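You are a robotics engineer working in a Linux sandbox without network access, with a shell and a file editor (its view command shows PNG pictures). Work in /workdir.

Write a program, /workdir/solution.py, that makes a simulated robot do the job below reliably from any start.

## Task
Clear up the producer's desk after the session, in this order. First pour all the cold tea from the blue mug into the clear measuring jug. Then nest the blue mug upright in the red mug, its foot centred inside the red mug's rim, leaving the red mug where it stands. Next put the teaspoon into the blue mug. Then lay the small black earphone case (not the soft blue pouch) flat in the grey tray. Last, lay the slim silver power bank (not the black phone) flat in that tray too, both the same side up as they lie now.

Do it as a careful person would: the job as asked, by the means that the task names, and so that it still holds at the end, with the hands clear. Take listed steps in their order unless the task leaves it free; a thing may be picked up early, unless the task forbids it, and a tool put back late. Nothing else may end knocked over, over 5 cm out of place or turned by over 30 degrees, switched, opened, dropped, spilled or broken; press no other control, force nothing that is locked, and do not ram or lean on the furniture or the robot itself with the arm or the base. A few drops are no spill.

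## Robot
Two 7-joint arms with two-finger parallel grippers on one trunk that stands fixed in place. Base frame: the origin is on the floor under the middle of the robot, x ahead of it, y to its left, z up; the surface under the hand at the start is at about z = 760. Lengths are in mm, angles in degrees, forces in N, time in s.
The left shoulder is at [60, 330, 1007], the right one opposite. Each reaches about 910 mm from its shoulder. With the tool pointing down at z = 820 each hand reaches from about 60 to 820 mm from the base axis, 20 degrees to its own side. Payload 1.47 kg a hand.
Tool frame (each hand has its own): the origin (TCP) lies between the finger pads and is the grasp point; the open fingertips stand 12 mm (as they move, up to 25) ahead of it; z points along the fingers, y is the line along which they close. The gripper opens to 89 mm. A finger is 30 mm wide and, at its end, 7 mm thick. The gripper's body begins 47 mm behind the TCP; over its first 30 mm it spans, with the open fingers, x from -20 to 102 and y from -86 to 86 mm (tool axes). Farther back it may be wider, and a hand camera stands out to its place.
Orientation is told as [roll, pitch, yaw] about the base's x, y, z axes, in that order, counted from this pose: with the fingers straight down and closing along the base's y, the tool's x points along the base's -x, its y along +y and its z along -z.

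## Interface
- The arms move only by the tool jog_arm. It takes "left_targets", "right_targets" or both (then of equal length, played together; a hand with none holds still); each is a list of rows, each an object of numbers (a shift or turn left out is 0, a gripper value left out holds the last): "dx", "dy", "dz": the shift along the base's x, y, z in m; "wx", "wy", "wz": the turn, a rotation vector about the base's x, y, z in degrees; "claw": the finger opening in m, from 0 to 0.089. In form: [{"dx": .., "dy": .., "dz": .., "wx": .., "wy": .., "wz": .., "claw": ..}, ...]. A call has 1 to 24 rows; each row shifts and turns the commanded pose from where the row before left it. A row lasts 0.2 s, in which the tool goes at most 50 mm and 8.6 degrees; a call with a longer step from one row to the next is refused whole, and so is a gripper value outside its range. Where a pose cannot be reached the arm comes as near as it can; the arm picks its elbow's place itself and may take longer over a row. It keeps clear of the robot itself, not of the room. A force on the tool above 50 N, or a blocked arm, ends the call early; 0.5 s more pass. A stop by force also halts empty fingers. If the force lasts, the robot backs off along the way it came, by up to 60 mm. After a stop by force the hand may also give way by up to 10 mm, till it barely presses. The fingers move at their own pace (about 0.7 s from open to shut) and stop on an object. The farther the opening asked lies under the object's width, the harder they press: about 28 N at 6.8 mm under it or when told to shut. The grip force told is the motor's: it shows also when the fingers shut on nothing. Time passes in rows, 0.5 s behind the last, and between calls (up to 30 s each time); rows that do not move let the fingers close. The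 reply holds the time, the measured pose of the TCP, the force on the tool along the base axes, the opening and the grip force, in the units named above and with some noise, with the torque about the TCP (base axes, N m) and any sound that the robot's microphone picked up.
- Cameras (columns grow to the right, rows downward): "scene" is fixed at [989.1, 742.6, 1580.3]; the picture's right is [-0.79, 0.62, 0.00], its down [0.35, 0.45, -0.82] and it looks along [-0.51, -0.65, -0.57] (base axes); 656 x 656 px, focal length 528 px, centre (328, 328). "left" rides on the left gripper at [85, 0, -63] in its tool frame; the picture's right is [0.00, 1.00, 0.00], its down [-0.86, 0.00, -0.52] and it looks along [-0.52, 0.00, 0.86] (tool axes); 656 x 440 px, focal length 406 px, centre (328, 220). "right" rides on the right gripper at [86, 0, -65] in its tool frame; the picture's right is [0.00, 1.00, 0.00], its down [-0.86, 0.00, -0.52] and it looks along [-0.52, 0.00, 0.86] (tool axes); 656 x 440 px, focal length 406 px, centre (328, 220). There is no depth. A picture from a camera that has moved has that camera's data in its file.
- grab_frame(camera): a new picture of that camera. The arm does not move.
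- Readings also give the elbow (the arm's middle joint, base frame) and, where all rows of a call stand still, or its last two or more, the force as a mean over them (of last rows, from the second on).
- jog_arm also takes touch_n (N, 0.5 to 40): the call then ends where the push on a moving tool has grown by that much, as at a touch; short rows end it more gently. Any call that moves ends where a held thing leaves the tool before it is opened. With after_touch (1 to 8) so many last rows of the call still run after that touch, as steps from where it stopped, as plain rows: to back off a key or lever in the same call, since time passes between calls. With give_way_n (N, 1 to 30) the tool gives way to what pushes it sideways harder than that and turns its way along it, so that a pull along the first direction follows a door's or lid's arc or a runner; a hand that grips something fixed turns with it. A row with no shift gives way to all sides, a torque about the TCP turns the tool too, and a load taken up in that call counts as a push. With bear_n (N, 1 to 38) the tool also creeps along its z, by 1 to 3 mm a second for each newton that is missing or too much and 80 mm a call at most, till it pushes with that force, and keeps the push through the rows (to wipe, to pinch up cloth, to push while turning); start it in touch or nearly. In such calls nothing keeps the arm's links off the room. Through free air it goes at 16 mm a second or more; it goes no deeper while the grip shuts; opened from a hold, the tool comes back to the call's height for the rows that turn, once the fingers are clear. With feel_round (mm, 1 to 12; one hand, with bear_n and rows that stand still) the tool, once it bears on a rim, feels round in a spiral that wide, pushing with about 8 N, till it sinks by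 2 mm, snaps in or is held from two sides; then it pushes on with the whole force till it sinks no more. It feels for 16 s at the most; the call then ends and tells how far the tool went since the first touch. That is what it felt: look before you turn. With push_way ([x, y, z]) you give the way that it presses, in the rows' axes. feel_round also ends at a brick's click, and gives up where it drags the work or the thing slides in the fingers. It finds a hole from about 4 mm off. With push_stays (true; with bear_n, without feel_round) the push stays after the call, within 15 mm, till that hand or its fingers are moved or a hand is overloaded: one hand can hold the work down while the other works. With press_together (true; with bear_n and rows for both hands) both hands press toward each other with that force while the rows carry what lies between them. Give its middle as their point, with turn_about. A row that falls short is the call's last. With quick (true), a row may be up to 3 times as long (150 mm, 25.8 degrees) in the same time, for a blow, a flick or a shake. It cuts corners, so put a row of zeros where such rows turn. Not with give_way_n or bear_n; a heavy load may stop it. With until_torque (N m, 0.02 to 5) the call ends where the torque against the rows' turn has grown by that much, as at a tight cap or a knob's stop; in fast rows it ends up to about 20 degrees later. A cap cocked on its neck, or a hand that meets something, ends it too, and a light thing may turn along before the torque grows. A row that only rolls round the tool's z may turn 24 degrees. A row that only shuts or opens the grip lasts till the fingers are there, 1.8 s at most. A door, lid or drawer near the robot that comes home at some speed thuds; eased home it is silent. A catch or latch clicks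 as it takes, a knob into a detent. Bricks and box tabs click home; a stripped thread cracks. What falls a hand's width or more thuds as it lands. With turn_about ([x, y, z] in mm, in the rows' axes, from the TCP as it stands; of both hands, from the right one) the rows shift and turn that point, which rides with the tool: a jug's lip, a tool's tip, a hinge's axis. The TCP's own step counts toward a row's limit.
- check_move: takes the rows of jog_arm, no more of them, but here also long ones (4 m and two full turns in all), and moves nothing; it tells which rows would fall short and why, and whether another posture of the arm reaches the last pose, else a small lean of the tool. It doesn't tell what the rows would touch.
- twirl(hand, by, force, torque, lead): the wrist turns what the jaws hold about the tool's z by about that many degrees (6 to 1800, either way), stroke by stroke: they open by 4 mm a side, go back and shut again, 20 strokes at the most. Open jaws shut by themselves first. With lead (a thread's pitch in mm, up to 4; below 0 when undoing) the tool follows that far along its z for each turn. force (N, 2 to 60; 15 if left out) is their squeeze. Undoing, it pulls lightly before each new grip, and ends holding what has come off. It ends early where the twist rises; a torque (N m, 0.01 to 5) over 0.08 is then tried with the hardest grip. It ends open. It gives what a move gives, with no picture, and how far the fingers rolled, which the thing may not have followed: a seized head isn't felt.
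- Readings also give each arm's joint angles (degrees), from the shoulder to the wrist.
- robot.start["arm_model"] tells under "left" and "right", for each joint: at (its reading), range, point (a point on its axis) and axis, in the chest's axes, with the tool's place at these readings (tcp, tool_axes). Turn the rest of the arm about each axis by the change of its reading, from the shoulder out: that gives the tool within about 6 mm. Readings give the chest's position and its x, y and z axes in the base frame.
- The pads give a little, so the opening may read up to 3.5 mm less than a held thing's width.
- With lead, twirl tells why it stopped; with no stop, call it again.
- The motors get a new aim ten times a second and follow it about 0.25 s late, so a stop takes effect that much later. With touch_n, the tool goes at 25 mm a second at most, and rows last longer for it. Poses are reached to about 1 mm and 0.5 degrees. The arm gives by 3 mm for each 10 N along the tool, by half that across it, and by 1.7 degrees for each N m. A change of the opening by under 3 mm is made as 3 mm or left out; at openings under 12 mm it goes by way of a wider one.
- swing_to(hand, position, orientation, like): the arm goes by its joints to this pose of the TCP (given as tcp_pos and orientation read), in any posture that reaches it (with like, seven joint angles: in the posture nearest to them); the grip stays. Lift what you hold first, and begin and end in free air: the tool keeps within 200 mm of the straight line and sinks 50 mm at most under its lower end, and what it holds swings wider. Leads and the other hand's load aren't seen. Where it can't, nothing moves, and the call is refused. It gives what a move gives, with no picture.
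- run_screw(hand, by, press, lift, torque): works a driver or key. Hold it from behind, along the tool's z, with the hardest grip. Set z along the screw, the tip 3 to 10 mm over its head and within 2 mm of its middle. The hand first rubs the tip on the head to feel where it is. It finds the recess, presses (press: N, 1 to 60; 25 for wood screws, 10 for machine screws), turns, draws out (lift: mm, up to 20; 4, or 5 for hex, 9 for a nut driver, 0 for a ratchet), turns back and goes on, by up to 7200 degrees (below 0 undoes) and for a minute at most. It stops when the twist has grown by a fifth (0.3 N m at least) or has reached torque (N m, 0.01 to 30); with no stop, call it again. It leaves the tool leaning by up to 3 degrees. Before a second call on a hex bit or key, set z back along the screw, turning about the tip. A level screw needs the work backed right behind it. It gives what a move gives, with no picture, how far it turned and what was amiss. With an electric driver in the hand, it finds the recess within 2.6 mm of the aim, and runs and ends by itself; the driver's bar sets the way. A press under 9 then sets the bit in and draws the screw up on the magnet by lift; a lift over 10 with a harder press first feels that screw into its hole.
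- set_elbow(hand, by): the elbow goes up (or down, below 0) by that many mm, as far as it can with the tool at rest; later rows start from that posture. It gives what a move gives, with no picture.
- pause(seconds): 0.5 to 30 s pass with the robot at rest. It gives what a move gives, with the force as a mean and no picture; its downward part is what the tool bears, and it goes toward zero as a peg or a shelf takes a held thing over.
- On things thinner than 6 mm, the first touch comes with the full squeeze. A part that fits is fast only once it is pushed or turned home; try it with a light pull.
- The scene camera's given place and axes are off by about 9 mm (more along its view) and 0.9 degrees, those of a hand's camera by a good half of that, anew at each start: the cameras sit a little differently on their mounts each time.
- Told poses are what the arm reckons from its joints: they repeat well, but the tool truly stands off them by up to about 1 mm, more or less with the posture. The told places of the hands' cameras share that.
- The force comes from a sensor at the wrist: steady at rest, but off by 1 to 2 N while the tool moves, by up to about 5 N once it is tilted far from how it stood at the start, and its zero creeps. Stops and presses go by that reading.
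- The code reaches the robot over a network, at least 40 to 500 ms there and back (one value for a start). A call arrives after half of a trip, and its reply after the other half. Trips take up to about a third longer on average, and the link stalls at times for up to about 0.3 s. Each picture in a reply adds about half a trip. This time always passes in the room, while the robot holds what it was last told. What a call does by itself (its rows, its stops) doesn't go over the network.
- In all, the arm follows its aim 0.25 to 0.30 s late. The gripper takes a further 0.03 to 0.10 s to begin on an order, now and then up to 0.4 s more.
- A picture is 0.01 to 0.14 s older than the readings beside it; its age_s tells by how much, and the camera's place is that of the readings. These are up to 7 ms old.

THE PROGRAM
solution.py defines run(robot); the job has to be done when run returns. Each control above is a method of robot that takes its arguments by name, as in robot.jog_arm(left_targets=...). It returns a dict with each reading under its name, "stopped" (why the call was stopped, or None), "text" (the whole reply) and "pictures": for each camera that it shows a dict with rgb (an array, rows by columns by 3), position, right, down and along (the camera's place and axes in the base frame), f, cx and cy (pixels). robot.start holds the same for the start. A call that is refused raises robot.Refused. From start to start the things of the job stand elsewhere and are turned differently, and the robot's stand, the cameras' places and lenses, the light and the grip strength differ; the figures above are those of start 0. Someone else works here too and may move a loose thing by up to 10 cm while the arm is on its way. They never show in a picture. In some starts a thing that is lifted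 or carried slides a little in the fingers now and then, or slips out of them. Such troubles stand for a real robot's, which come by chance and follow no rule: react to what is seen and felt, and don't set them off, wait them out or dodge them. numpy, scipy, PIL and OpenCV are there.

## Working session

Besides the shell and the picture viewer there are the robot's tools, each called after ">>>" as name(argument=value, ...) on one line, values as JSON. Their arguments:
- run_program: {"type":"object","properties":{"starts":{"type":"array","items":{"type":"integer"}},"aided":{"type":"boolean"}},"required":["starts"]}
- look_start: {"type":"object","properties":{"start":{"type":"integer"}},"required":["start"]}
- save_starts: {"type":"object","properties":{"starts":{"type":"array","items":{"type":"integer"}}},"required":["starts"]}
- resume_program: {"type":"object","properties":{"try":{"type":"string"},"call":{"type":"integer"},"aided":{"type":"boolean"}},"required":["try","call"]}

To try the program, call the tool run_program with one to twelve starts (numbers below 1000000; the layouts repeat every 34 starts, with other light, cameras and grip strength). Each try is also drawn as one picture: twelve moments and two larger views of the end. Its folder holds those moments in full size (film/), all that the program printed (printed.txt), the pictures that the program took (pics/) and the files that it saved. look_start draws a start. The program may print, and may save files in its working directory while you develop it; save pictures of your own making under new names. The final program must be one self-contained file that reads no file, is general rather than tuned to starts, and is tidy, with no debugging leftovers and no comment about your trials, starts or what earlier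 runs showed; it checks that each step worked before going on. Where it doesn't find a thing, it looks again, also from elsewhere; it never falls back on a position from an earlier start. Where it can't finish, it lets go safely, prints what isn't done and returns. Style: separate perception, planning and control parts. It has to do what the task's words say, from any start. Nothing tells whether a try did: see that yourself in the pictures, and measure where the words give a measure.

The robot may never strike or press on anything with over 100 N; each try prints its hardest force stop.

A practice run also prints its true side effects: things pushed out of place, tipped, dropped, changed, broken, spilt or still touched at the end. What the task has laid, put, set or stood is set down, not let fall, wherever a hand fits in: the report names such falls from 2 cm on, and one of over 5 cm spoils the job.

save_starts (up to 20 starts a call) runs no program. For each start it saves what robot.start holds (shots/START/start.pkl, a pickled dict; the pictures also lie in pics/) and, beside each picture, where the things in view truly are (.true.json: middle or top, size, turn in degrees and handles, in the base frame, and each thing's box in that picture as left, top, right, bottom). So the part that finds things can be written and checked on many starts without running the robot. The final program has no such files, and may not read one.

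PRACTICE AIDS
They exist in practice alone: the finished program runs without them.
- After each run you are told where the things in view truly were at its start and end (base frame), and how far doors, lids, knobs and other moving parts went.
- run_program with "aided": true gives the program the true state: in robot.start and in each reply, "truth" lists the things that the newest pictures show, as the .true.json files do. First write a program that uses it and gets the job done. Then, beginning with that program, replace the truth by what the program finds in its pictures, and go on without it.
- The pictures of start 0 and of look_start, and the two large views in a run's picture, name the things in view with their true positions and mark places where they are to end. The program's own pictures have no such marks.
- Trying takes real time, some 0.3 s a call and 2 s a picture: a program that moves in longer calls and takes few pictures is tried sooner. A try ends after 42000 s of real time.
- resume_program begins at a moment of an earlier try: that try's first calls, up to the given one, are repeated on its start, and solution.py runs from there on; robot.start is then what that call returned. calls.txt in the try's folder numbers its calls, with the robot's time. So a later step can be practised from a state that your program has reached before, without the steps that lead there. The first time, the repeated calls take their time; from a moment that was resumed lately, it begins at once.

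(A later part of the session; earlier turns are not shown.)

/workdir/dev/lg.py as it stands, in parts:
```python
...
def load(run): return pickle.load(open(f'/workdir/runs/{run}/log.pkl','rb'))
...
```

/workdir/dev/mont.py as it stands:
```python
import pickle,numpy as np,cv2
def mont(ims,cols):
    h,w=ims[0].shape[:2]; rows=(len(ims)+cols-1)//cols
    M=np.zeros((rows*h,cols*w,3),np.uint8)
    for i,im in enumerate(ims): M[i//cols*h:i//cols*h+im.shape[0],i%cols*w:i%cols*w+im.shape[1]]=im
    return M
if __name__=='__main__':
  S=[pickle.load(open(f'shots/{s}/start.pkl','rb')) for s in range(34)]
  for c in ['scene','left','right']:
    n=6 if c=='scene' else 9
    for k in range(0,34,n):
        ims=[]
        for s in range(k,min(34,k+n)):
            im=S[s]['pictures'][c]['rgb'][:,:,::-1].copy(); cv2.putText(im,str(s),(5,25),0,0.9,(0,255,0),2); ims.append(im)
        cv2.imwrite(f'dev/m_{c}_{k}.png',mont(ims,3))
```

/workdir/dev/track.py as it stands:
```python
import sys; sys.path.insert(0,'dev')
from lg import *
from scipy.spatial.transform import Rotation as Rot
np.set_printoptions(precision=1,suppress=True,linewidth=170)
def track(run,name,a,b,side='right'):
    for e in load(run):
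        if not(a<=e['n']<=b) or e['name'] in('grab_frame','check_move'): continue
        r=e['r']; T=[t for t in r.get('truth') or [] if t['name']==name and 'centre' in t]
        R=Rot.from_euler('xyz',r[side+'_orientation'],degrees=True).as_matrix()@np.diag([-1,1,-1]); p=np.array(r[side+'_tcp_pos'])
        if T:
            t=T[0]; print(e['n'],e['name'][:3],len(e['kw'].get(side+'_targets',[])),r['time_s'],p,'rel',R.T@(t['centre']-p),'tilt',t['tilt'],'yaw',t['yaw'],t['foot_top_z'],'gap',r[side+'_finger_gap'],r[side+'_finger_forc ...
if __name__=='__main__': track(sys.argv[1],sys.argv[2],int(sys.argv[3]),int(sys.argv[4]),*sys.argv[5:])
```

>>> run_program(starts=[29,33,20,34,35,36,37,38], aided=true)

```text
start 29: the program ran to its end; ended at 502 s after 283 calls; force stops 0; side effects: none; picture: runs/022_start29/film.png
truly, at the start (base frame, mm): mug middle [447.0, -411.0, 807.0], turned -160.0 degrees; measuring jug middle [639.0, -568.0, 832.0], turned -136.0 degrees; mug middle [580.0, -118.0, 807.0], turned -90.0 degrees; teaspoon middle [333.0, -155.0, 767.0], turned 21.0 degrees; earphone case middle [324.0, 404.0, 809.0], turned -4.0 degrees; drive tray top [430.0, 30.0, 763.0], turned -90.0 degrees; slim power bank middle [691.0, -75.0, 766.0], turned 51.0 degrees
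truly, at the end (base frame, mm): mug middle [562.0, -98.0, 898.0], turned 171.0 degrees; measuring jug middle [639.0, -568.0, 832.0], turned -136.0 degrees; mug middle [580.0, -118.0, 807.0], turned -90.0 degrees; teaspoon middle [594.0, -112.0, 921.0], turned 150.0 degrees; earphone case middle [431.0, -31.0, 779.0], turned 0.0 degrees; drive tray top [430.0, 30.0, 763.0], turned -90.0 degrees; slim power bank middle [432.0, 75.0, 770.0], turned 0.0 degrees; right light bar middle [862.0, -492.0, 1091.0], turned -90.0 degrees; soft pouch middle [437.0, 526.0, 809.0]; padded laptop sleeve middle [415.0, 497.0, 777.0], turned -89.0 degrees; mobile phone middle [425.0, 219.0, 764.0], turned -93.0 degrees
truly, parts that move: microphone preamp gain knob turns from 0 (shut) to 270 (open) degrees: -0 at the start, -0 to -0 on the way, -0 at the end; left light bar power key slides from 0 (shut) to 3 (open) mm: -0 at the start, -0 to -0 on the way, -0 at the end; microphone preamp low cut selector turns from 0 (shut) to 120 (open) degrees: -0 at the start, -0 to -0 on the way, -0 at the end; microphone preamp pad switch turns from -7 (shut) to 7 (open) degrees: -7 at the start, -7 to -7 on the way, -7 at the end; headphone amplifier singer level knob turns from 0 (shut) to 270 (open) degrees: -0 at the start, -0 to -0 on the way, 0 at the end; headphone amplifier drums level knob turns from 0 (shut) to 270 (open) degrees: -0 at the start, -0 to -0 on the way, -0 at the end; headphone amplifier guest level knob turns from 0 (shut) to 270 (open) degrees: -0 at the start, -0 to -0 on the way, -0 at the end; right light bar power key slides from 0 (shut) to 3 (open) mm: -0 at the start, -0 to -0 on the way, -0 at the end
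The desk is cleared.
  steps [72, 146, 196, 235, 273, 283] tilts [2, 0, 0, 0] short None cpu 49

start 33: the program ran to its end; ended at 427 s after 265 calls; force stops 0; side effects: none; picture: runs/022_start33/film.png
truly, at the start (base frame, mm): mug middle [499.0, -440.0, 807.0], turned 132.0 degrees; measuring jug middle [685.0, -490.0, 832.0], turned -100.0 degrees; mug middle [761.0, -217.0, 807.0], turned 154.0 degrees; teaspoon middle [458.0, -219.0, 767.0], turned 4.0 degrees; earphone case middle [533.0, 348.0, 809.0], turned -111.0 degrees; drive tray top [530.0, -20.0, 763.0], turned -90.0 degrees; slim power bank middle [758.0, -16.0, 766.0], turned -80.0 degrees; drive tray middle [530.0, -20.0, 772.0], turned -90.0 degrees
truly, at the end (base frame, mm): mug middle [759.0, -229.0, 899.0], turned -169.0 degrees; measuring jug middle [685.0, -490.0, 832.0], turned -100.0 degrees; mug middle [761.0, -217.0, 807.0], turned 154.0 degrees; teaspoon middle [788.0, -223.0, 917.0], turned -165.0 degrees; earphone case middle [530.0, 32.0, 779.0], turned 180.0 degrees; drive tray top [530.0, -20.0, 763.0], turned -90.0 degrees; slim power bank middle [530.0, -76.0, 770.0], turned 0.0 degrees; soft pouch middle [537.0, 476.0, 809.0]; padded laptop sleeve middle [515.0, 447.0, 777.0], turned -89.0 degrees
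truly, parts that move: microphone preamp gain knob turns from 0 (shut) to 270 (open) degrees: -0 at the start, -0 to -0 on the way, -0 at the end; microphone preamp low cut selector turns from 0 (shut) to 120 (open) degrees: -0 at the start, -0 to -0 on the way, -0 at the end; headphone amplifier singer level knob turns from 0 (shut) to 270 (open) degrees: -0 at the start, -0 to -0 on the way, -0 at the end; headphone amplifier drums level knob turns from 0 (shut) to 270 (open) degrees: -0 at the start, -0 to -0 on the way, -0 at the end; headphone amplifier guest level knob turns from 0 (shut) to 270 (open) degrees: -0 at the start, -0 to -0 on the way, -0 at the end; keyboard tray slides from 0 (shut) to 170 (open) mm: 0 at the start, 0 to 0 on the way, 0 at the end; left light bar power key slides from 0 (shut) to 3 (open) mm: -0 at the start, -0 to -0 on the way, -0 at the end
The desk is cleared.
  steps [75, 153, 191, 223, 258, 265] tilts [0, 0, 0, 0] short None cpu 52

start 20: the program ran to its end; ended at 441 s after 285 calls; force stops 0; side effects: none; picture: runs/022_start20/film.png
truly, at the start (base frame, mm): mug middle [570.0, -381.0, 807.0], turned 101.0 degrees; measuring jug middle [762.0, -397.0, 832.0], turned -5.0 degrees; mug middle [696.0, -271.0, 807.0], turned 1.0 degrees; teaspoon middle [414.0, -355.0, 767.0], turned -76.0 degrees; earphone case middle [439.0, 314.0, 809.0], turned 22.0 degrees; drive tray top [530.0, -70.0, 763.0], turned -90.0 degrees; slim power bank middle [777.0, -154.0, 766.0], turned -29.0 degrees
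truly, at the end (base frame, mm): mug middle [660.0, -268.0, 899.0], turned 171.0 degrees; measuring jug middle [762.0, -397.0, 832.0], turned -5.0 degrees; mug middle [696.0, -271.0, 807.0], turned 1.0 degrees; teaspoon middle [697.0, -272.0, 921.0], turned 174.0 degrees; earphone case middle [530.0, -20.0, 779.0], turned 0.0 degrees; drive tray top [530.0, -70.0, 763.0], turned -90.0 degrees; slim power bank middle [531.0, -124.0, 770.0], turned 0.0 degrees; soft pouch middle [537.0, 426.0, 809.0]; padded laptop sleeve middle [515.0, 397.0, 777.0], turned -89.0 degrees
truly, parts that move: microphone preamp gain knob turns from 0 (shut) to 270 (open) degrees: -0 at the start, -0 to -0 on the way, -0 at the end; headphone amplifier singer level knob turns from 0 (shut) to 270 (open) degrees: -0 at the start, -0 to -0 on the way, -0 at the end; microphone preamp low cut selector turns from 0 (shut) to 120 (open) degrees: -0 at the start, -0 to -0 on the way, -0 at the end; headphone amplifier drums level knob turns from 0 (shut) to 270 (open) degrees: -0 at the start, -0 to -0 on the way, -0 at the end; headphone amplifier guest level knob turns from 0 (shut) to 270 (open) degrees: -0 at the start, -0 to -0 on the way, -0 at the end; left light bar power key slides from 0 (shut) to 3 (open) mm: -0 at the start, -0 to -0 on the way, -0 at the end
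  no mount 19 5
Setback: no way is in reach
Setback: no way is in reach
The desk is cleared.
  steps [73, 149, 187, 217, 278, 285] tilts [1, 0, 0, 0] short None cpu 52

start 34: the program ran to its end; ended at 474 s after 314 calls; force stops 0; side effects: none; picture: runs/022_start34/film.png
truly, at the start (base frame, mm): mug middle [436.0, -341.0, 807.0], turned 61.0 degrees; measuring jug middle [712.0, -440.0, 832.0], turned 27.0 degrees; mug middle [694.0, -63.0, 807.0], turned 149.0 degrees; teaspoon middle [528.0, -143.0, 767.0], turned -75.0 degrees; earphone case middle [491.0, 459.0, 809.0], turned -74.0 degrees; drive tray top [480.0, 80.0, 763.0], turned -90.0 degrees; slim power bank middle [613.0, 70.0, 766.0], turned 167.0 degrees; drive tray middle [480.0, 80.0, 772.0], turned -90.0 degrees
truly, at the end (base frame, mm): mug middle [691.0, -70.0, 899.0], turned 172.0 degrees; measuring jug middle [712.0, -440.0, 832.0], turned 27.0 degrees; mug middle [694.0, -63.0, 807.0], turned 149.0 degrees; teaspoon middle [724.0, -64.0, 921.0], turned -148.0 degrees; earphone case middle [481.0, 19.0, 779.0], turned -180.0 degrees; drive tray top [480.0, 80.0, 763.0], turned -90.0 degrees; slim power bank middle [480.0, 126.0, 770.0], turned -180.0 degrees; right light bar middle [912.0, -442.0, 1091.0], turned -90.0 degrees; soft pouch middle [487.0, 576.0, 809.0]; right light bar power key middle [894.0, -442.0, 960.0], slid to -0.0 (shut 0.0, open 3.0); mobile phone middle [475.0, 269.0, 764.0], turned -93.0 degrees; padded laptop sleeve middle [465.0, 547.0, 777.0], turned -89.0 degrees
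truly, parts that move: right light bar power key slides from 0 (shut) to 3 (open) mm: -0 at the start, -0 to -0 on the way, -0 at the end; headphone amplifier drums level knob turns from 0 (shut) to 270 (open) degrees: -0 at the start, -0 to -0 on the way, -0 at the end; headphone amplifier guest level knob turns from 0 (shut) to 270 (open) degrees: -0 at the start, -0 to -0 on the way, -0 at the end; microphone preamp gain knob turns from 0 (shut) to 270 (open) degrees: -0 at the start, -0 to -0 on the way, -0 at the end; microphone preamp low cut selector turns from 0 (shut) to 120 (open) degrees: -0 at the start, -0 to -0 on the way, -0 at the end; microphone preamp pad switch turns from -7 (shut) to 7 (open) degrees: -7 at the start, -7 to -7 on the way, -7 at the end; headphone amplifier singer level knob turns from 0 (shut) to 270 (open) degrees: -0 at the start, -0 to -0 on the way, -0 at the end; wide screen power key slides from 0 (shut) to 3 (open) mm: -0 at the start, -0 to -0 on the way, -0 at the end
  stop 250 stopped in row 4 (left hand): the held thing left the tool; the commanded pose is now the measured one
Setback: the power bank left the fingers
The desk is cleared.
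  steps [71, 148, 189, 229, 307, 314] tilts [2, 0, 0, 0] short None cpu 54

start 35: the program ran to its end; ended at 520 s after 318 calls; force stops 0; side effects: none; picture: runs/022_start35/film.png
truly, at the start (base frame, mm): mug middle [403.0, -448.0, 807.0], turned 119.0 degrees; measuring jug middle [649.0, -563.0, 832.0], turned 141.0 degrees; mug middle [775.0, -160.0, 807.0], turned -83.0 degrees; teaspoon middle [483.0, -230.0, 767.0], turned 173.0 degrees; earphone case middle [415.0, 358.0, 809.0], turned -87.0 degrees; drive tray top [480.0, -20.0, 763.0], turned -90.0 degrees; slim power bank middle [777.0, 34.0, 766.0], turned 93.0 degrees
truly, at the end (base frame, mm): mug middle [787.0, -130.0, 899.0], turned 41.0 degrees; measuring jug middle [649.0, -563.0, 832.0], turned 141.0 degrees; mug middle [775.0, -160.0, 807.0], turned -82.0 degrees; teaspoon middle [784.0, -225.0, 767.0], turned 167.0 degrees; earphone case middle [415.0, 358.0, 809.0], turned -87.0 degrees; drive tray top [480.0, -20.0, 763.0], turned -90.0 degrees; slim power bank middle [777.0, 34.0, 766.0], turned 93.0 degrees; soft pouch middle [487.0, 476.0, 809.0]; padded laptop sleeve middle [465.0, 447.0, 777.0], turned -89.0 degrees; right light bar middle [912.0, -542.0, 1091.0], turned -90.0 degrees
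truly, parts that move: right light bar power key slides from 0 (shut) to 3 (open) mm: -0 at the start, -0 to -0 on the way, -0 at the end; microphone preamp gain knob turns from 0 (shut) to 270 (open) degrees: -0 at the start, -0 to -0 on the way, -0 at the end; microphone preamp low cut selector turns from 0 (shut) to 120 (open) degrees: -0 at the start, -0 to -0 on the way, -0 at the end; headphone amplifier singer level knob turns from 0 (shut) to 270 (open) degrees: -0 at the start, -0 to -0 on the way, -0 at the end; microphone preamp pad switch turns from -7 (shut) to 7 (open) degrees: -7 at the start, -7 to -7 on the way, -7 at the end; headphone amplifier drums level knob turns from 0 (shut) to 270 (open) degrees: -0 at the start, -0 to -0 on the way, -0 at the end; headphone amplifier guest level knob turns from 0 (shut) to 270 (open) degrees: -0 at the start, -0 to -0 on the way, -0 at the end
Setback: the blue mug has slid in the fingers
  stop 213 stopped in row 7 (right hand): the held thing left the tool; the commanded pose is now the measured one
Setback: the teaspoon left the fingers
Setback: the teaspoon left the fingers
  TRUTH moved teaspoon [ 758. -207.  813.] -> [ 784. -225.  760.] tilt 0 call 245 jog_arm
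Setback: no way is in reach
Setback: no way is in reach
Setback: no way is in reach
Setback: no way is in reach
Not done: putting the teaspoon into the blue mug; laying the earphone case in the tray; laying the power bank in the tray; seeing that all still holds
  steps [73, 193, 318] tilts [0, 0, 0, 0] short None cpu 55

start 36: the program ran to its end; ended at 490 s after 297 calls; force stops 0; side effects: none; picture: runs/022_start36/film.png
truly, at the start (base frame, mm): mug middle [425.0, -307.0, 807.0], turned -55.0 degrees; measuring jug middle [496.0, -547.0, 832.0], turned 2.0 degrees; mug middle [716.0, -105.0, 807.0], turned 175.0 degrees; teaspoon middle [433.0, -189.0, 767.0], turned -168.0 degrees; earphone case middle [442.0, 354.0, 809.0], turned 107.0 degrees; drive tray top [430.0, -20.0, 763.0], turned -90.0 degrees; slim power bank middle [743.0, 43.0, 766.0], turned 177.0 degrees; drive tray middle [430.0, -20.0, 772.0], turned -90.0 degrees; mobile phone middle [425.0, 169.0, 764.0], turned -93.0 degrees
truly, at the end (base frame, mm): mug middle [722.0, -120.0, 898.0], turned -131.0 degrees; measuring jug middle [495.0, -547.0, 832.0], turned 2.0 degrees; mug middle [716.0, -105.0, 807.0], turned 175.0 degrees; teaspoon middle [749.0, -98.0, 921.0], turned -153.0 degrees; earphone case middle [431.0, -81.0, 779.0], turned 0.0 degrees; drive tray top [430.0, -20.0, 763.0], turned -90.0 degrees; slim power bank middle [431.0, 26.0, 770.0], turned -180.0 degrees; soft pouch middle [437.0, 476.0, 809.0]; right light bar middle [862.0, -542.0, 1091.0], turned -90.0 degrees; padded laptop sleeve middle [415.0, 447.0, 777.0], turned -89.0 degrees; right light bar power key middle [844.0, -542.0, 960.0], slid to -0.0 (shut 0.0, open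 3.0)
truly, parts that move: right light bar power key slides from 0 (shut) to 3 (open) mm: -0 at the start, -0 to -0 on the way, -0 at the end; headphone amplifier singer level knob turns from 0 (shut) to 270 (open) degrees: -0 at the start, -0 to -0 on the way, -0 at the end; microphone preamp pad switch turns from -7 (shut) to 7 (open) degrees: -7 at the start, -7 to -7 on the way, -7 at the end; wide screen power key slides from 0 (shut) to 3 (open) mm: -0 at the start, -0 to -0 on the way, -0 at the end; headphone amplifier drums level knob turns from 0 (shut) to 270 (open) degrees: -0 at the start, -0 to -0 on the way, -0 at the end; microphone preamp gain knob turns from 0 (shut) to 270 (open) degrees: -0 at the start, -0 to -0 on the way, -0 at the end; microphone preamp low cut selector turns from 0 (shut) to 120 (open) degrees: -0 at the start, -0 to -0 on the way, -0 at the end
  TRUTH moved teaspoon [ 433. -189.  760.] -> [ 395. -198.  760.] tilt 0 call 164 jog_arm
  TRUTH moved teaspoon [ 395. -198.  760.] -> [ 362. -205.  760.] tilt 0 call 165 set_elbow
The desk is cleared.
  steps [72, 152, 211, 249, 288, 297] tilts [2, 0, 0, 0] short None cpu 50

start 37: the program ran to its end; ended at 598 s after 418 calls; force stops 0; side effects: none; picture: runs/022_start37/film.png
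truly, at the start (base frame, mm): mug middle [395.0, -440.0, 807.0], turned -4.0 degrees; measuring jug middle [718.0, -428.0, 832.0], turned 155.0 degrees; mug middle [661.0, -242.0, 807.0], turned 85.0 degrees; teaspoon middle [451.0, -311.0, 767.0], turned -131.0 degrees; earphone case middle [472.0, 361.0, 809.0], turned -113.0 degrees; drive tray top [480.0, -20.0, 763.0], turned -90.0 degrees; slim power bank middle [623.0, -93.0, 766.0], turned 8.0 degrees; drive tray middle [480.0, -20.0, 772.0], turned -90.0 degrees; mobile phone middle [475.0, 169.0, 764.0], turned -93.0 degrees
truly, at the end (base frame, mm): mug middle [672.0, -274.0, 899.0], turned -45.0 degrees; measuring jug middle [718.0, -428.0, 832.0], turned 155.0 degrees; mug middle [661.0, -243.0, 807.0], turned 85.0 degrees; teaspoon middle [679.0, -262.0, 922.0], turned 170.0 degrees; earphone case middle [481.0, -81.0, 779.0], turned -180.0 degrees; drive tray top [480.0, -20.0, 763.0], turned -90.0 degrees; slim power bank middle [481.0, 24.0, 770.0], turned 0.0 degrees; soft pouch middle [487.0, 476.0, 809.0]; padded laptop sleeve middle [465.0, 447.0, 777.0], turned -89.0 degrees; right light bar middle [912.0, -542.0, 1091.0], turned -90.0 degrees
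truly, parts that move: microphone preamp gain knob turns from 0 (shut) to 270 (open) degrees: -0 at the start, -0 to -0 on the way, -0 at the end; microphone preamp low cut selector turns from 0 (shut) to 120 (open) degrees: -0 at the start, -0 to -0 on the way, -0 at the end; headphone amplifier singer level knob turns from 0 (shut) to 270 (open) degrees: -0 at the start, -0 to -0 on the way, -0 at the end; microphone preamp pad switch turns from -7 (shut) to 7 (open) degrees: -7 at the start, -7 to -7 on the way, -7 at the end; headphone amplifier drums level knob turns from 0 (shut) to 270 (open) degrees: -0 at the start, -0 to -0 on the way, -0 at the end; headphone amplifier guest level knob turns from 0 (shut) to 270 (open) degrees: -0 at the start, -0 to -0 on the way, -0 at the end; right light bar power key slides from 0 (shut) to 3 (open) mm: -0 at the start, -0 to -0 on the way, -0 at the end; left light bar power key slides from 0 (shut) to 3 (open) mm: -0 at the start, -0 to -0 on the way, -0 at the end
  stop 302 stopped in row 6 (right hand): the held thing left the tool; the commanded pose is now the measured one
Setback: the teaspoon left the fingers
The desk is cleared.
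  steps [74, 278, 345, 378, 411, 418] tilts [0, 0, 0, 0] short None cpu 58

start 38: the program ran to its end; ended at 456 s after 310 calls; force stops 0; side effects: none; picture: runs/022_start38/film.png
truly, at the start (base frame, mm): mug middle [477.0, -362.0, 807.0], turned 59.0 degrees; measuring jug middle [688.0, -256.0, 832.0], turned -96.0 degrees; mug middle [634.0, -74.0, 807.0], turned -85.0 degrees; teaspoon middle [301.0, -80.0, 767.0], turned -80.0 degrees; earphone case middle [312.0, 460.0, 809.0], turned -13.0 degrees; drive tray top [430.0, 80.0, 763.0], turned -90.0 degrees; slim power bank middle [700.0, 102.0, 766.0], turned -2.0 degrees
truly, at the end (base frame, mm): mug middle [619.0, -44.0, 899.0], turned 140.0 degrees; measuring jug middle [688.0, -256.0, 832.0], turned -96.0 degrees; mug middle [634.0, -74.0, 807.0], turned -85.0 degrees; teaspoon middle [648.0, -43.0, 921.0], turned -144.0 degrees; earphone case middle [431.0, 18.0, 779.0], turned 180.0 degrees; drive tray top [430.0, 80.0, 763.0], turned -90.0 degrees; slim power bank middle [431.0, 125.0, 770.0], turned 1.0 degrees; soft pouch middle [437.0, 576.0, 809.0]; mobile phone middle [425.0, 269.0, 764.0], turned -93.0 degrees; padded laptop sleeve middle [415.0, 547.0, 777.0], turned -89.0 degrees
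truly, parts that move: microphone preamp gain knob turns from 0 (shut) to 270 (open) degrees: -0 at the start, -0 to -0 on the way, -0 at the end; microphone preamp pad switch turns from -7 (shut) to 7 (open) degrees: -7 at the start, -7 to -7 on the way, -7 at the end; headphone amplifier singer level knob turns from 0 (shut) to 270 (open) degrees: -0 at the start, -0 to -0 on the way, -0 at the end; headphone amplifier drums level knob turns from 0 (shut) to 270 (open) degrees: -0 at the start, -0 to -0 on the way, -0 at the end; headphone amplifier guest level knob turns from 0 (shut) to 270 (open) degrees: -0 at the start, -0 to -0 on the way, -0 at the end; right light bar power key slides from 0 (shut) to 3 (open) mm: -0 at the start, -0 to -0 on the way, -0 at the end; microphone preamp low cut selector turns from 0 (shut) to 120 (open) degrees: -0 at the start, -0 to -0 on the way, -0 at the end
  lean nested 4.5 true 5 140
Setback: the blue mug does not stand upright in the red one
The desk is cleared.
  steps [68, 192, 232, 266, 303, 310] tilts [1, 0, 0, 0] short None cpu 52
```

```bash
cd /workdir; export OMP_NUM_THREADS=1; python dev/track.py 022_start35 teaspoon 200 250 | cut -c1-150; python dev/lg.py s 022_start35 193 262
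```

```text
200 pau 0 337.6 [ 507.9 -232.8  885.6] rel [  6.5  -0.3 121. ] tilt 0 yaw 173.0 [760.0, 774.0] gap 33.7 0.0 Tq [ 55.8 104.7   6.1] 
202 jog 3 339.4 [ 505.7 -232.3  837. ] rel [-3.9 -0.1 73.5] tilt 0 yaw 173.0 [760.0, 774.0] gap 33.7 0.1 Tq [71.3 92.5 -8.3] 
203 jog 1 340.3 [ 505.8 -233.2  825.2] rel [-6.8 -0.4 62.2] tilt 0 yaw 173.0 [760.0, 774.0] gap 33.7 0.0 Tq [41.2 86.  -1.2] 
204 pau 0 341.4 [ 505.8 -233.2  825.1] rel [-6.9 -0.5 62.1] tilt 0 yaw 173.0 [760.0, 774.0] gap 33.7 0.0 Tq [31.6 87.2  1.6] 
206 jog 8 344.0 [ 506.1 -233.4  793.8] rel [-15.8  -0.8  31.8] tilt 0 yaw 173.0 [760.0, 774.0] gap 33.7 0.1 Tq [32.7 97.1  1.8] 
207 jog 11 346.5 [ 505.8 -233.6  787.5] rel [-17.1  -1.   25.7] tilt 0 yaw 173.0 [760.0, 774.0] gap 33.7 0.0 Tq [ 25.3 118.1   3.7] T
208 jog 1 347.4 [ 506.  -233.6  788.6] rel [-17.   -0.9  26.8] tilt 0 yaw 173.0 [760.0, 774.0] gap 33.7 0.1 Tq [41.2 86.  -0.6] 
209 jog 1 348.6 [ 505.9 -233.4  788.5] rel [-16.8  -0.6  26.8] tilt 1 yaw 173.0 [760.0, 775.0] gap 7.9 23.9 Tq [37.8 56.3 -0.3] 
210 pau 0 349.7 [ 505.9 -233.4  788.6] rel [-16.8  -0.6  26.9] tilt 1 yaw 173.0 [760.0, 775.0] gap 7.9 23.6 Tq [38.9 66.2 -0.7] 
211 jog 3 351.0 [ 505.8 -233.   814.7] rel [-16.8  -0.3  26. ] tilt 0 yaw 173.0 [786.0, 801.0] gap 7.9 23.9 Tq [-11.3 162.4   2.5] 
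213 jog 14 353.1 [ 644.7 -221.9  867.9] rel [-72.7  -7.   83.9] tilt 18 yaw -178.0 [756.0, 779.0] gap 0.0 19.6 Tq [-80.8  79.4 -16.6] T
214 jog 1 354.4 [ 644.6 -221.8  867.9] rel [-72.8  -6.8  83.8] tilt 18 yaw -178.0 [756.0, 779.0] gap 41.9 0.1 Tq [-122.   154.8  -21.4] 
215 jog 7 356.4 [ 644.2 -221.7  938.3] rel [-92.6  -4.2 151.3] tilt 18 yaw -178.0 [756.0, 779.0] gap 41.9 0.0 Tq [-41.9 155.8  -7.8] 
216 jog 3 357.8 [ 644.5 -221.7  997.7] rel [-110.    -2.1  208.1] tilt 18 yaw -178.0 [756.0, 779.0] gap 41.9 0.1 Tq [-31.5  96.1 -13. ] 
217 jog 7 359.9 [ 530.5 -348.5 1179.9] rel [-161.2 -134.3  384.8] tilt 18 yaw -178.0 [756.0, 779.0] gap 41.9 0.1 Tq [-126.3  115.5  -53. ] 
218 jog 9 362.3 [ 608.7 -274.4 1076.9] rel [-123.6  -38.7  287.3] tilt 18 yaw -178.0 [756.0, 779.0] gap 41.9 0.0 Tq [-102.8   45.    -3.5] 
219 jog 3 363.6 [ 625.  -259.1 1053.5] rel [-124.9  -37.5  259.8] tilt 18 yaw -178.0 [756.0, 779.0] gap 41.9 0.1 Tq [-183.1   63.5   16.1] 
220 pau 0 364.7 [ 625.  -259.4 1053.5] rel [-124.3  -37.6  260.1] tilt 18 yaw -178.0 [756.0, 779.0] gap 41.9 0.0 Tq [-143.8   21.9    5.5] 
223 jog 1 367.2 [ 625.  -259.4 1053.5] rel [-124.3  -37.6  260.1] tilt 18 yaw -178.0 [756.0, 779.0] gap 34.0 0.1 Tq [-194.5   26.     9.6] 
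224 jog 9 369.7 [ 623.  -227.1  993.1] rel [ -4.7   3.8 227.6] tilt 18 yaw -178.0 [756.0, 779.0] gap 34.0 0.1 Tq [-55.6  77.2   7.2] 
225 jog 4 371.3 [ 623.1 -217.4  992.9] rel [ 32.6   1.  224.9] tilt 18 yaw -178.0 [756.0, 779.0] gap 34.0 0.1 Tq [ 10.1 140.2   7.2] 
226 jog 3 372.7 [ 623.3 -217.1  944.2] rel [ 21.7   0.5 177.7] tilt 18 yaw -178.0 [756.0, 779.0] gap 34.0 0.2 Tq [ 1.2 90.  10. ] 
227 pau 0 373.8 [ 623.2 -217.2  944.6] rel [ 21.9   0.4 178. ] tilt 18 yaw -178.0 [756.0, 779.0] gap 34.0 0.3 Tq [-21.  109.7   5.7] 
229 jog 1 375.1 [ 621.6 -217.1  933.3] rel [ 20.5   0.8 166.7] tilt 18 yaw -178.0 [756.0, 779.0] gap 34.0 0.0 Tq [-19.6  79.9   5.3] 
230 jog 4 376.6 [ 621.  -217.2  824. ] rel [-7.3  0.7 61. ] tilt 18 yaw -178.0 [756.0, 779.0] gap 34.0 0.0 Tq [-31.8  59.9  -1.7] 
231 pau 0 377.7 [ 621.2 -216.8  824.5] rel [-7.4  1.1 61.6] tilt 18 yaw -178.0 [756.0, 779.0] gap 34.0 0.0 Tq [-22.2  79.9  -4.4] 
233 jog 1 379.2 [ 619.8 -216.5  825.8] rel [-5.7  1.4 62.5] tilt 18 yaw -178.0 [756.0, 779.0] gap 34.0 0.0 Tq [-19.6  79.9   5.3] 
234 jog 1 380.1 [ 620.2 -217.6  824. ] rel [-6.6  0.1 60.8] tilt 18 yaw -178.0 [756.0, 779.0] gap 34.0 0.0 Tq [-10.5  69.9   2.8] 
235 jog 8 382.4 [ 620.2 -216.   795.3] rel [-14.1   1.7  33.1] tilt 18 yaw -178.0 [756.0, 779.0] gap 34.0 0.1 Tq [-54.3  69.4  -6.1] 
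236 jog 13 385.5 [ 620.5 -215.9  787.4] rel [-16.6   2.1  25.4] tilt 18 yaw -178.0 [756.0, 779.0] gap 34.0 0.2 Tq [-80.2  89.8  10.4] T
237 jog 1 386.4 [ 620.3 -216.   788.5] rel [-16.1   2.1  26.4] tilt 18 yaw -178.0 [756.0, 779.0] gap 34.0 0.0 Tq [-41.6 119.9  -0. ] 
238 jog 1 387.6 [ 620.4 -216.   788.4] rel [-16.2   0.1  26.4] tilt 18 yaw -177.0 [755.0, 779.0] gap 7.6 24.2 Tq [-41.6  99.9   0. ] 
239 pau 0 388.7 [ 620.4 -216.   788.4] rel [-16.2   0.1  26.4] tilt 18 yaw -177.0 [755.0, 779.0] gap 7.6 24.0 Tq [-60.9  99.8   5.1] 
240 jog 3 390.0 [ 620.1 -216.1  814.7] rel [-16.9   1.   26.8] tilt 18 yaw -177.0 [782.0, 805.0] gap 7.6 23.6 Tq [-19.8 120.    4.5] 
242 jog 6 392.0 [ 620.6 -216.5  935.4] rel [-16.3   0.4  26.5] tilt 22 yaw -177.0 [901.0, 927.0] gap 7.6 24.3 Tq [53.2 90.2  6.6] 
243 jog 12 395.9 [ 708.1 -215.  1045.3] rel [-15.3   2.6  29.7] tilt 99 yaw -152.0 [952.0, 1071.0] gap 2.3 20.5 Tq [-174.8   48.5  -35.9] 
244 jog 1 397.2 [ 708.  -215.  1045.2] rel [-75.5   5.  218.1] tilt 74 yaw -179.0 [752.0, 887.0] gap 41.9 0.1 Tq [-123.2    8.   -40.8] 
245 jog 7 399.4 [ 708.2 -214.9 1115.8] rel [-123.7   29.   333.7] tilt 0 yaw 167.0 [760.0, 774.0] gap 41.9 0.0 Tq [-151.7   73.4  -47. ] 
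246 jog 7 401.6 [ 530.  -348.6 1179.3] rel [   1.7 -134.5  481.3] tilt 0 yaw 167.0 [760.0, 774.0] gap 41.9 0.1 Tq [-148.5  145.5  -53.5] 
247 jog 8 404.7 [ 702.6 -160.  1088.2] rel [-114.6   84.   306.3] tilt 0 yaw 167.0 [760.0, 774.0] gap 41.9 0.0 Tq [-161.    51.7  -40.1] 
248 pau 0 405.8 [ 702.5 -160.  1088. ] rel [-114.4   84.   306.2] tilt 0 yaw 167.0 [760.0, 774.0] gap 41.9 0.1 Tq [-178.8   68.6  -39.3] 
250 jog 9 409.4 [ 741.8 -261.1 1077.2] rel [-204.1   32.3  237.9] tilt 0 yaw 167.0 [760.0, 774.0] gap 41.9 0.0 Tq [-161.1  -54.2   -2.2] 
```

View /workdir/dev/v.png

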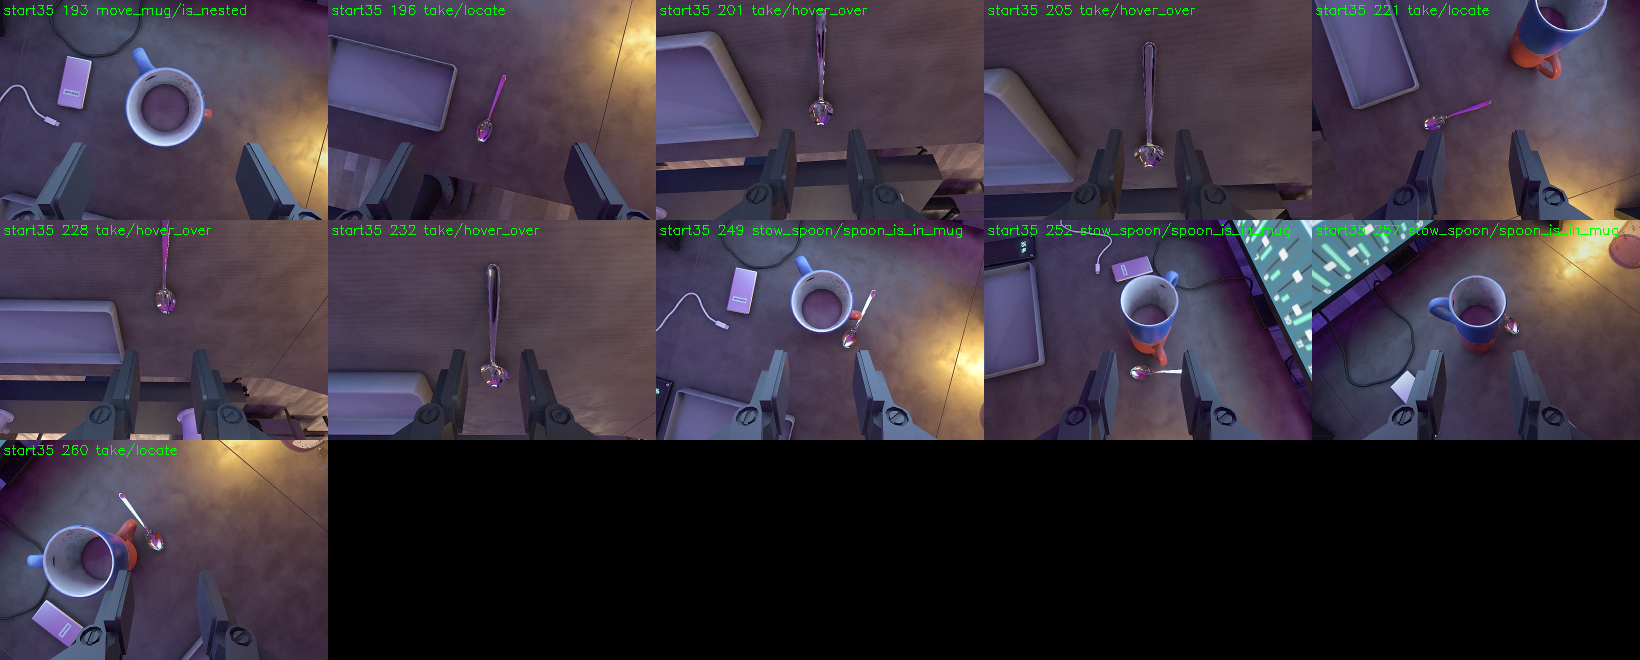

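```bash
cd /workdir; export OMP_NUM_THREADS=1; python dev/slides.py 010 012 015 020 022 | cut -c1-165 | sed 's/_start/:/' | grep -v "012:21\|010:8 "
```

```text
010:10 81 mug  d [ 2. -3. -3.] tilt 30 69 foot 908.0 891.0 hand [ -1. -11. -29.] gap 78.7 
010:11 68 mug  d [ 1.  0. -4.] tilt 2 2 foot 928.0 926.0 hand [-210.  221.    0.] gap 77.0 
010:11 111 aspoon  d [ 3.  0. -1.] tilt 0 5 foot 805.0 1039.0 hand [ -0.  -0. 240.] gap 7.6 
010:11 151 e case  d [-1. -0. -5.] tilt 0 0 foot 839.0 974.0 hand [ -0.   0. 140.] gap 65.9 
010:11 152 e case  d [ 0. -0. -4.] tilt 0 0 foot 974.0 969.0 hand [  38. -467.   -1.] gap 65.9 
010:11 189 e case  d [-0. -1. -7.] tilt 0 0 foot 979.0 971.0 hand [  37. -465.   -1.] gap 65.9 
010:12 47 mug  d [  6.  -6. -46.] tilt 0 0 foot 760.0 760.0 hand [-0. -0. 45.] gap 66.4 LEFT
010:12 201 r bank  d [-0. -1. -7.] tilt 0 9 foot 965.0 857.0 hand [ -1.   0. -95.] gap 50.0 
010:12 237 r bank  d [-0. -0. -4.] tilt 0 4 foot 964.0 958.0 hand [-211.   88.    1.] gap 50.0 
010:2 80 mug  d [ 2. -1. -5.] tilt 30 67 foot 915.0 901.0 hand [  6.  10. -30.] gap 78.4 
010:4 63 mug  d [ 1. -0. -6.] tilt 4 6 foot 990.0 932.0 hand [110.  -2. -51.] gap 77.4 
010:5 149 e case  d [-0.  1. -6.] tilt 0 1 foot 1039.0 1033.0 hand [  25. -239.    1.] gap 66.0 
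010:7 111 aspoon  d [  66.  -39. -256.] tilt 0 176 foot 1025.0 757.0 hand [78.  3. -0.] gap 0.0 LEFT
010:9 113 aspoon  d [-3.  1.  2.] tilt 70 65 foot 864.0 854.0 hand [  0.   0. -13.] gap 7.9 
012:14 78 mug move_mug/pour d [3. 3. 0.] tilt 59 3 foot 909.0 936.0 hand [ 1.  2. 26.] gap 77.3 
012:14 171 e case stow/approach d [ 0.  0. -5.] tilt 0 0 foot 856.0 868.0 hand [  71. -273.   16.] gap 66.0 
012:14 201 r bank stow/take d [  2.   1. -45.] tilt 0 0 foot 760.0 760.0 hand [-1. -0. 45.] gap 37.5 LEFT
012:16 78 mug move_mug/pour d [2. 3. 0.] tilt 57 1 foot 883.0 922.0 hand [ 0.  4. 25.] gap 77.2 
012:16 88 mug move_mug/nest d [-1. -0. -4.] tilt 1 1 foot 913.0 889.0 hand [111.  56. -20.] gap 77.2 
012:16 125 aspoon stow_spoon/approach d [-131.   21. -757.] tilt 0 94 foot 805.0 137.0 hand [ -0.   1. 152.] gap 0.0 LEFT
012:17 73 mug move_mug/pour d [ 2.  1. -3.] tilt 73 115 foot 889.0 934.0 hand [ -3. -28.  34.] gap 77.2 
012:17 123 aspoon stow_spoon/approach d [3. 1. 3.] tilt 23 48 foot 1012.0 989.0 hand [106.   1.   0.] gap 7.6 
012:17 132 aspoon stow_spoon/lower d [2. 1. 3.] tilt 72 76 foot 912.0 875.0 hand [ -1.   0. -40.] gap 7.2 
012:18 136 aspoon stow_spoon/approach d [-284. -114. -928.] tilt 1 69 foot 1045.0 51.0 hand [75. 71. -0.] gap 0.0 LEFT
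012:22 130 aspoon stow_spoon/approach d [ 0. -4. -1.] tilt 0 46 foot 1045.0 989.0 hand [ 97. 202.   0.] gap 7.6 
015:16 172 aspoon stow_spoon/approach d [-42.  -7. -49.] tilt 0 2 foot 786.0 760.0 hand [99. 47. 28.] gap 0.0 LEFT
015:16 230 e case stow/approach d [-0. -1. -4.] tilt 0 0 foot 839.0 834.0 hand [ 132. -429.   -1.] gap 66.0 
020:26 66 mug pour/approach d [ 3. -1. -3.] tilt 0 1 foot 934.0 930.0 hand [-134. -108.   -0.] gap 76.7 
020:26 165 e case stow/approach d [ 0.  0. -5.] tilt 0 1 foot 839.0 833.0 hand [  97. -449.   -0.] gap 66.1 
020:28 65 mug move_mug/take d [  2.   3. -31.] tilt 0 0 foot 760.0 760.0 hand [ 1. -2. 31.] gap 78.0 
020:28 68 mug pour/approach d [ 3. -2. -3.] tilt 0 4 foot 902.0 896.0 hand [ 27. 165.   1.] gap 78.0 
020:28 81 mug move_mug/pour d [ 22.  -6. -19.] tilt 112 39 foot 966.0 916.0 hand [-3. 42.  6.] gap 78.0 
020:28 89 mug recover d [-4.  1. -1.] tilt 36 16 foot 909.0 915.0 hand [-93. -89.   1.] gap 78.0 
020:28 173 aspoon stow_spoon/lower d [-5. -1.  3.] tilt 70 60 foot 866.0 852.0 hand [  0.   1. -21.] gap 8.0 
020:28 199 e case stow/approach d [-1. -0. -4.] tilt 0 1 foot 840.0 835.0 hand [ -41. -463.   -0.] gap 66.0 
020:28 237 r bank stow/approach d [ 0.  0. -4.] tilt 2 8 foot 900.0 814.0 hand [-137.   24.  -76.] gap 50.0 
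020:31 67 mug pour/approach d [-2. -0. -4.] tilt 0 1 foot 790.0 930.0 hand [  0.   0. 144.] gap 78.4 
020:31 83 mug move_mug/pour d [ 3. -0. -1.] tilt 116 59 foot 953.0 952.0 hand [-3. 42. 26.] gap 77.1 
020:31 89 mug nest/approach d [-2. -1. -5.] tilt 1 3 foot 931.0 924.0 hand [-115.   69.    0.] gap 77.1 
020:31 93 mug move_mug/nest d [-1. -1. -7.] tilt 3 4 foot 924.0 862.0 hand [  0.   1. -54.] gap 77.1 
020:31 155 aspoon stow_spoon/lower d [-3. -2.  2.] tilt 70 62 foot 868.0 856.0 hand [  0.  -0. -16.] gap 8.0 
020:31 177 e case stow/take d [-0.  1. -5.] tilt 0 1 foot 794.0 834.0 hand [ 0.  0. 45.] gap 65.9 
020:31 185 e case stow d [ 0. -0. -4.] tilt 0 1 foot 868.0 803.0 hand [ -0.   0. -60.] gap 65.9 
020:32 157 aspoon stow_spoon/take d [ -0.   4. -26.] tilt 1 18 foot 760.0 756.0 hand [ 0.  1. 26.] gap 0.0 LEFT
020:32 183 aspoon stow_spoon/approach d [  26.   -1. -109.] tilt 18 175 foot 782.0 756.0 hand [23. 36. 87.] gap 0.0 LEFT
020:32 258 e case stow/approach d [-0.  0. -5.] tilt 0 0 foot 839.0 834.0 hand [  57. -252.   -0.] gap 66.0 
020:32 259 e case stow/approach d [ -0.   0. -13.] tilt 0 1 foot 834.0 820.0 hand [  57. -252.    0.] gap 66.0 
020:32 293 e case stow/take d [ 0.  0. -4.] tilt 0 1 foot 794.0 836.0 hand [ 1. -0. 46.] gap 66.0 
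020:32 337 r bank stow/lower d [  3.   1. -13.] tilt 1 0 foot 808.0 764.0 hand [  1.  -1. -32.] gap 38.0 LEFT
022:33 185 aspoon stow_spoon/lower d [-5. -1.  3.] tilt 70 60 foot 868.0 856.0 hand [ -0.   0. -19.] gap 8.0 
022:34 250 r bank stow/approach d [ -2.  -1. -82.] tilt 0 0 foot 790.0 760.0 hand [ 0. -0. 52.] gap 38.0 LEFT
022:35 92 mug move_mug/take d [ -0.  -5. -30.] tilt 0 0 foot 760.0 760.0 hand [ 0.  1. 30.] gap 79.2 
022:35 213 aspoon stow_spoon/approach d [-38.   4. -71.] tilt 0 18 foot 786.0 756.0 hand [139.  11.  53.] gap 0.0 LEFT
022:35 243 aspoon stow_spoon/approach d [ 3. -1. -2.] tilt 22 99 foot 901.0 952.0 hand [ 88.   2. 110.] gap 2.3 
022:37 302 aspoon stow_spoon/approach d [ -10.   10. -111.] tilt 0 13 foot 786.0 757.0 hand [37. -9. 89.] gap 0.0 LEFT
022:38 252 e case stow/approach d [-1.  1. -5.] tilt 0 0 foot 838.0 868.0 hand [  40. -151.   35.] gap 65.9 
```

```bash
cd /workdir; export OMP_NUM_THREADS=1; cat > dev/seatlog.py <<'E'
import sys; sys.path.insert(0,'dev')
from lg import *
for run in sys.argv[1:]:
    L=load(run); print(run); free=None; out=[]
    for a,e in zip(L,L[1:]):
        r=e['r']; M=[t for t in r.get('truth') or [] if t['name']=='mug']
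        if 'seat' in e['stack'] and e['name']=='pause':
            F=np.array(r['right_mean force'])
            if a['r'].get('stopped') and len(M)==2:
                c=[np.array(t['centre'][:2])-19*np.array([np.cos(np.radians(t['yaw'])),np.sin(np.radians(t['yaw']))]) for t in M]
                out.append('%d:z%.1f d(%.1f,%.1f) t%d F(%.1f,%.1f,%.1f)'%(e['n'],r['right_tcp_pos'][2],*(c[0]-c[1]),M[0]['tilt'],*(F-free)))
            else: free=F
        if e['name']=='grab_frame' and e['stack'][-1] in('seat','is_nested','nest'):
            f=[x for x in e['finds'] if x[0] in('held','nested')]
            out.append('[%s %s/%s]'%(e['stack'][-1],f and f[0][1] is not None and round(np.degrees(np.arccos(f[0][1][2,2])),1),e['true'].get('blue mug',(0,None))[1]))
    print(' ',' '.join(out))
E
python dev/seatlog.py 022_start37 022_start38 022_start29 022_start34 022_start36
```

```text
022_start37
  [nest 0.4/0] 126:z919.9 d(-0.8,9.4) t1 F(-0.1,0.0,0.3) 132:z916.9 d(0.2,0.4) t1 F(0.0,0.7,0.4) 137:z916.1 d(0.2,1.4) t1 F(0.3,0.4,0.2) 143:z919.0 d(0.2,1.4) t1 F(-0.5,-0.4,0.7) [seat 1.1/1] 151:z919.5 d(1.2,1.4) t0 F(-1.0,0.6,1.0) [seat 0.7/0] 159:z919.5 d(0.2,3.4) t0 F(-0.6,-0.4,0.6) [seat 0.9/0] 167:z919.5 d(-1.8,3.4) t0 F(0.7,-0.4,0.9) [seat 0.8/0] 175:z922.0 d(-3.8,1.4) t0 F(0.0,-0.4,0.3) [seat 0.9/0] 183:z922.2 d(-0.8,-2.6) t0 F(0.0,0.1,0.3) [seat 0.7/0] 190:z919.7 d(1.2,0.4) t1 F(-0.5,1.0,1.3) [seat 1.2/1] 198:z922.3 d(5.2,2.4) t0 F(-0.1,0.1,0.4) [seat 0.8/0] 206:z922.2 d(1.2,6.4) t0 F(-0.8,-0.1,0.8) [seat 0.8/0] 213:z922.3 d(-3.8,6.4) t1 F(-0.0,-0.2,0.4) [seat 1.1/1] 221:z922.1 d(-5.8,1.4) t0 F(-0.2,-0.1,0.5) [seat 0.6/0] 229:z922.0 d(-2.8,-2.6) t1 F(-0.5,-0.2,0.2) [seat 1.0/1] 236:z922.2 d(3.2,-2.6) t0 F(-0.3,0.4,0.2) [seat 0.7/0] [nest 0.2/1] 254:z922.0 d(0.2,9.4) t0 F(0.3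,-0.4,0.6) 259:z919.2 d(0.2,1.4) t1 F(-1.3,0.2,0.9) 265:z918.5 d(-0.8,2.4) t1 F(0.1,0.6,0.6) 271:z918.8 d(-0.8,2.4) t1 F(0.4,0.1,-0.3) [seat 0.3/1] [is_nested 0.9/1]
022_start38
  [nest 0.7/0] 128:z921.3 d(-0.4,7.1) t0 F(-0.2,0.2,0.0) 133:z917.7 d(2.6,-0.9) t1 F(-0.0,-0.0,0.3) [seat 0.9/1] [is_nested 4.5/5] [nest 0.6/1] 180:z920.2 d(5.4,6.1) t0 F(-0.1,0.1,0.2) 185:z916.7 d(1.2,-2.1) t0 F(-0.3,-0.0,0.2) [seat 0.2/0] [is_nested 1.0/1]
022_start29
  [nest 0.3/1] 129:z920.3 d(-0.2,5.0) t0 F(-0.1,0.1,0.1) 134:z916.9 d(1.8,-1.0) t1 F(-0.7,0.3,0.6) 139:z916.7 d(1.8,-1.0) t1 F(-0.2,-0.0,0.0) [seat 0.4/1] [is_nested 1.8/2]
022_start34
  [nest 0.1/1] 125:z921.9 d(-2.5,7.1) t1 F(-0.0,-0.0,0.3) 130:z918.6 d(-0.5,0.1) t1 F(0.2,0.6,0.6) 135:z918.3 d(0.5,1.1) t0 F(-0.8,-0.4,0.7) 141:z918.2 d(-1.5,1.1) t1 F(0.3,0.0,0.8) [seat 0.5/1] [is_nested 0.9/2]
022_start36
  [nest 0.2/1] 128:z919.6 d(-1.5,10.0) t1 F(-0.0,0.0,0.3) 133:z916.2 d(0.5,2.0) t1 F(-1.2,-0.3,0.6) 138:z915.8 d(-0.5,2.0) t0 F(0.1,-0.9,0.6) 144:z915.7 d(-0.5,1.0) t1 F(-0.4,0.1,0.4) [seat 0.3/1] [is_nested 1.4/2]
```

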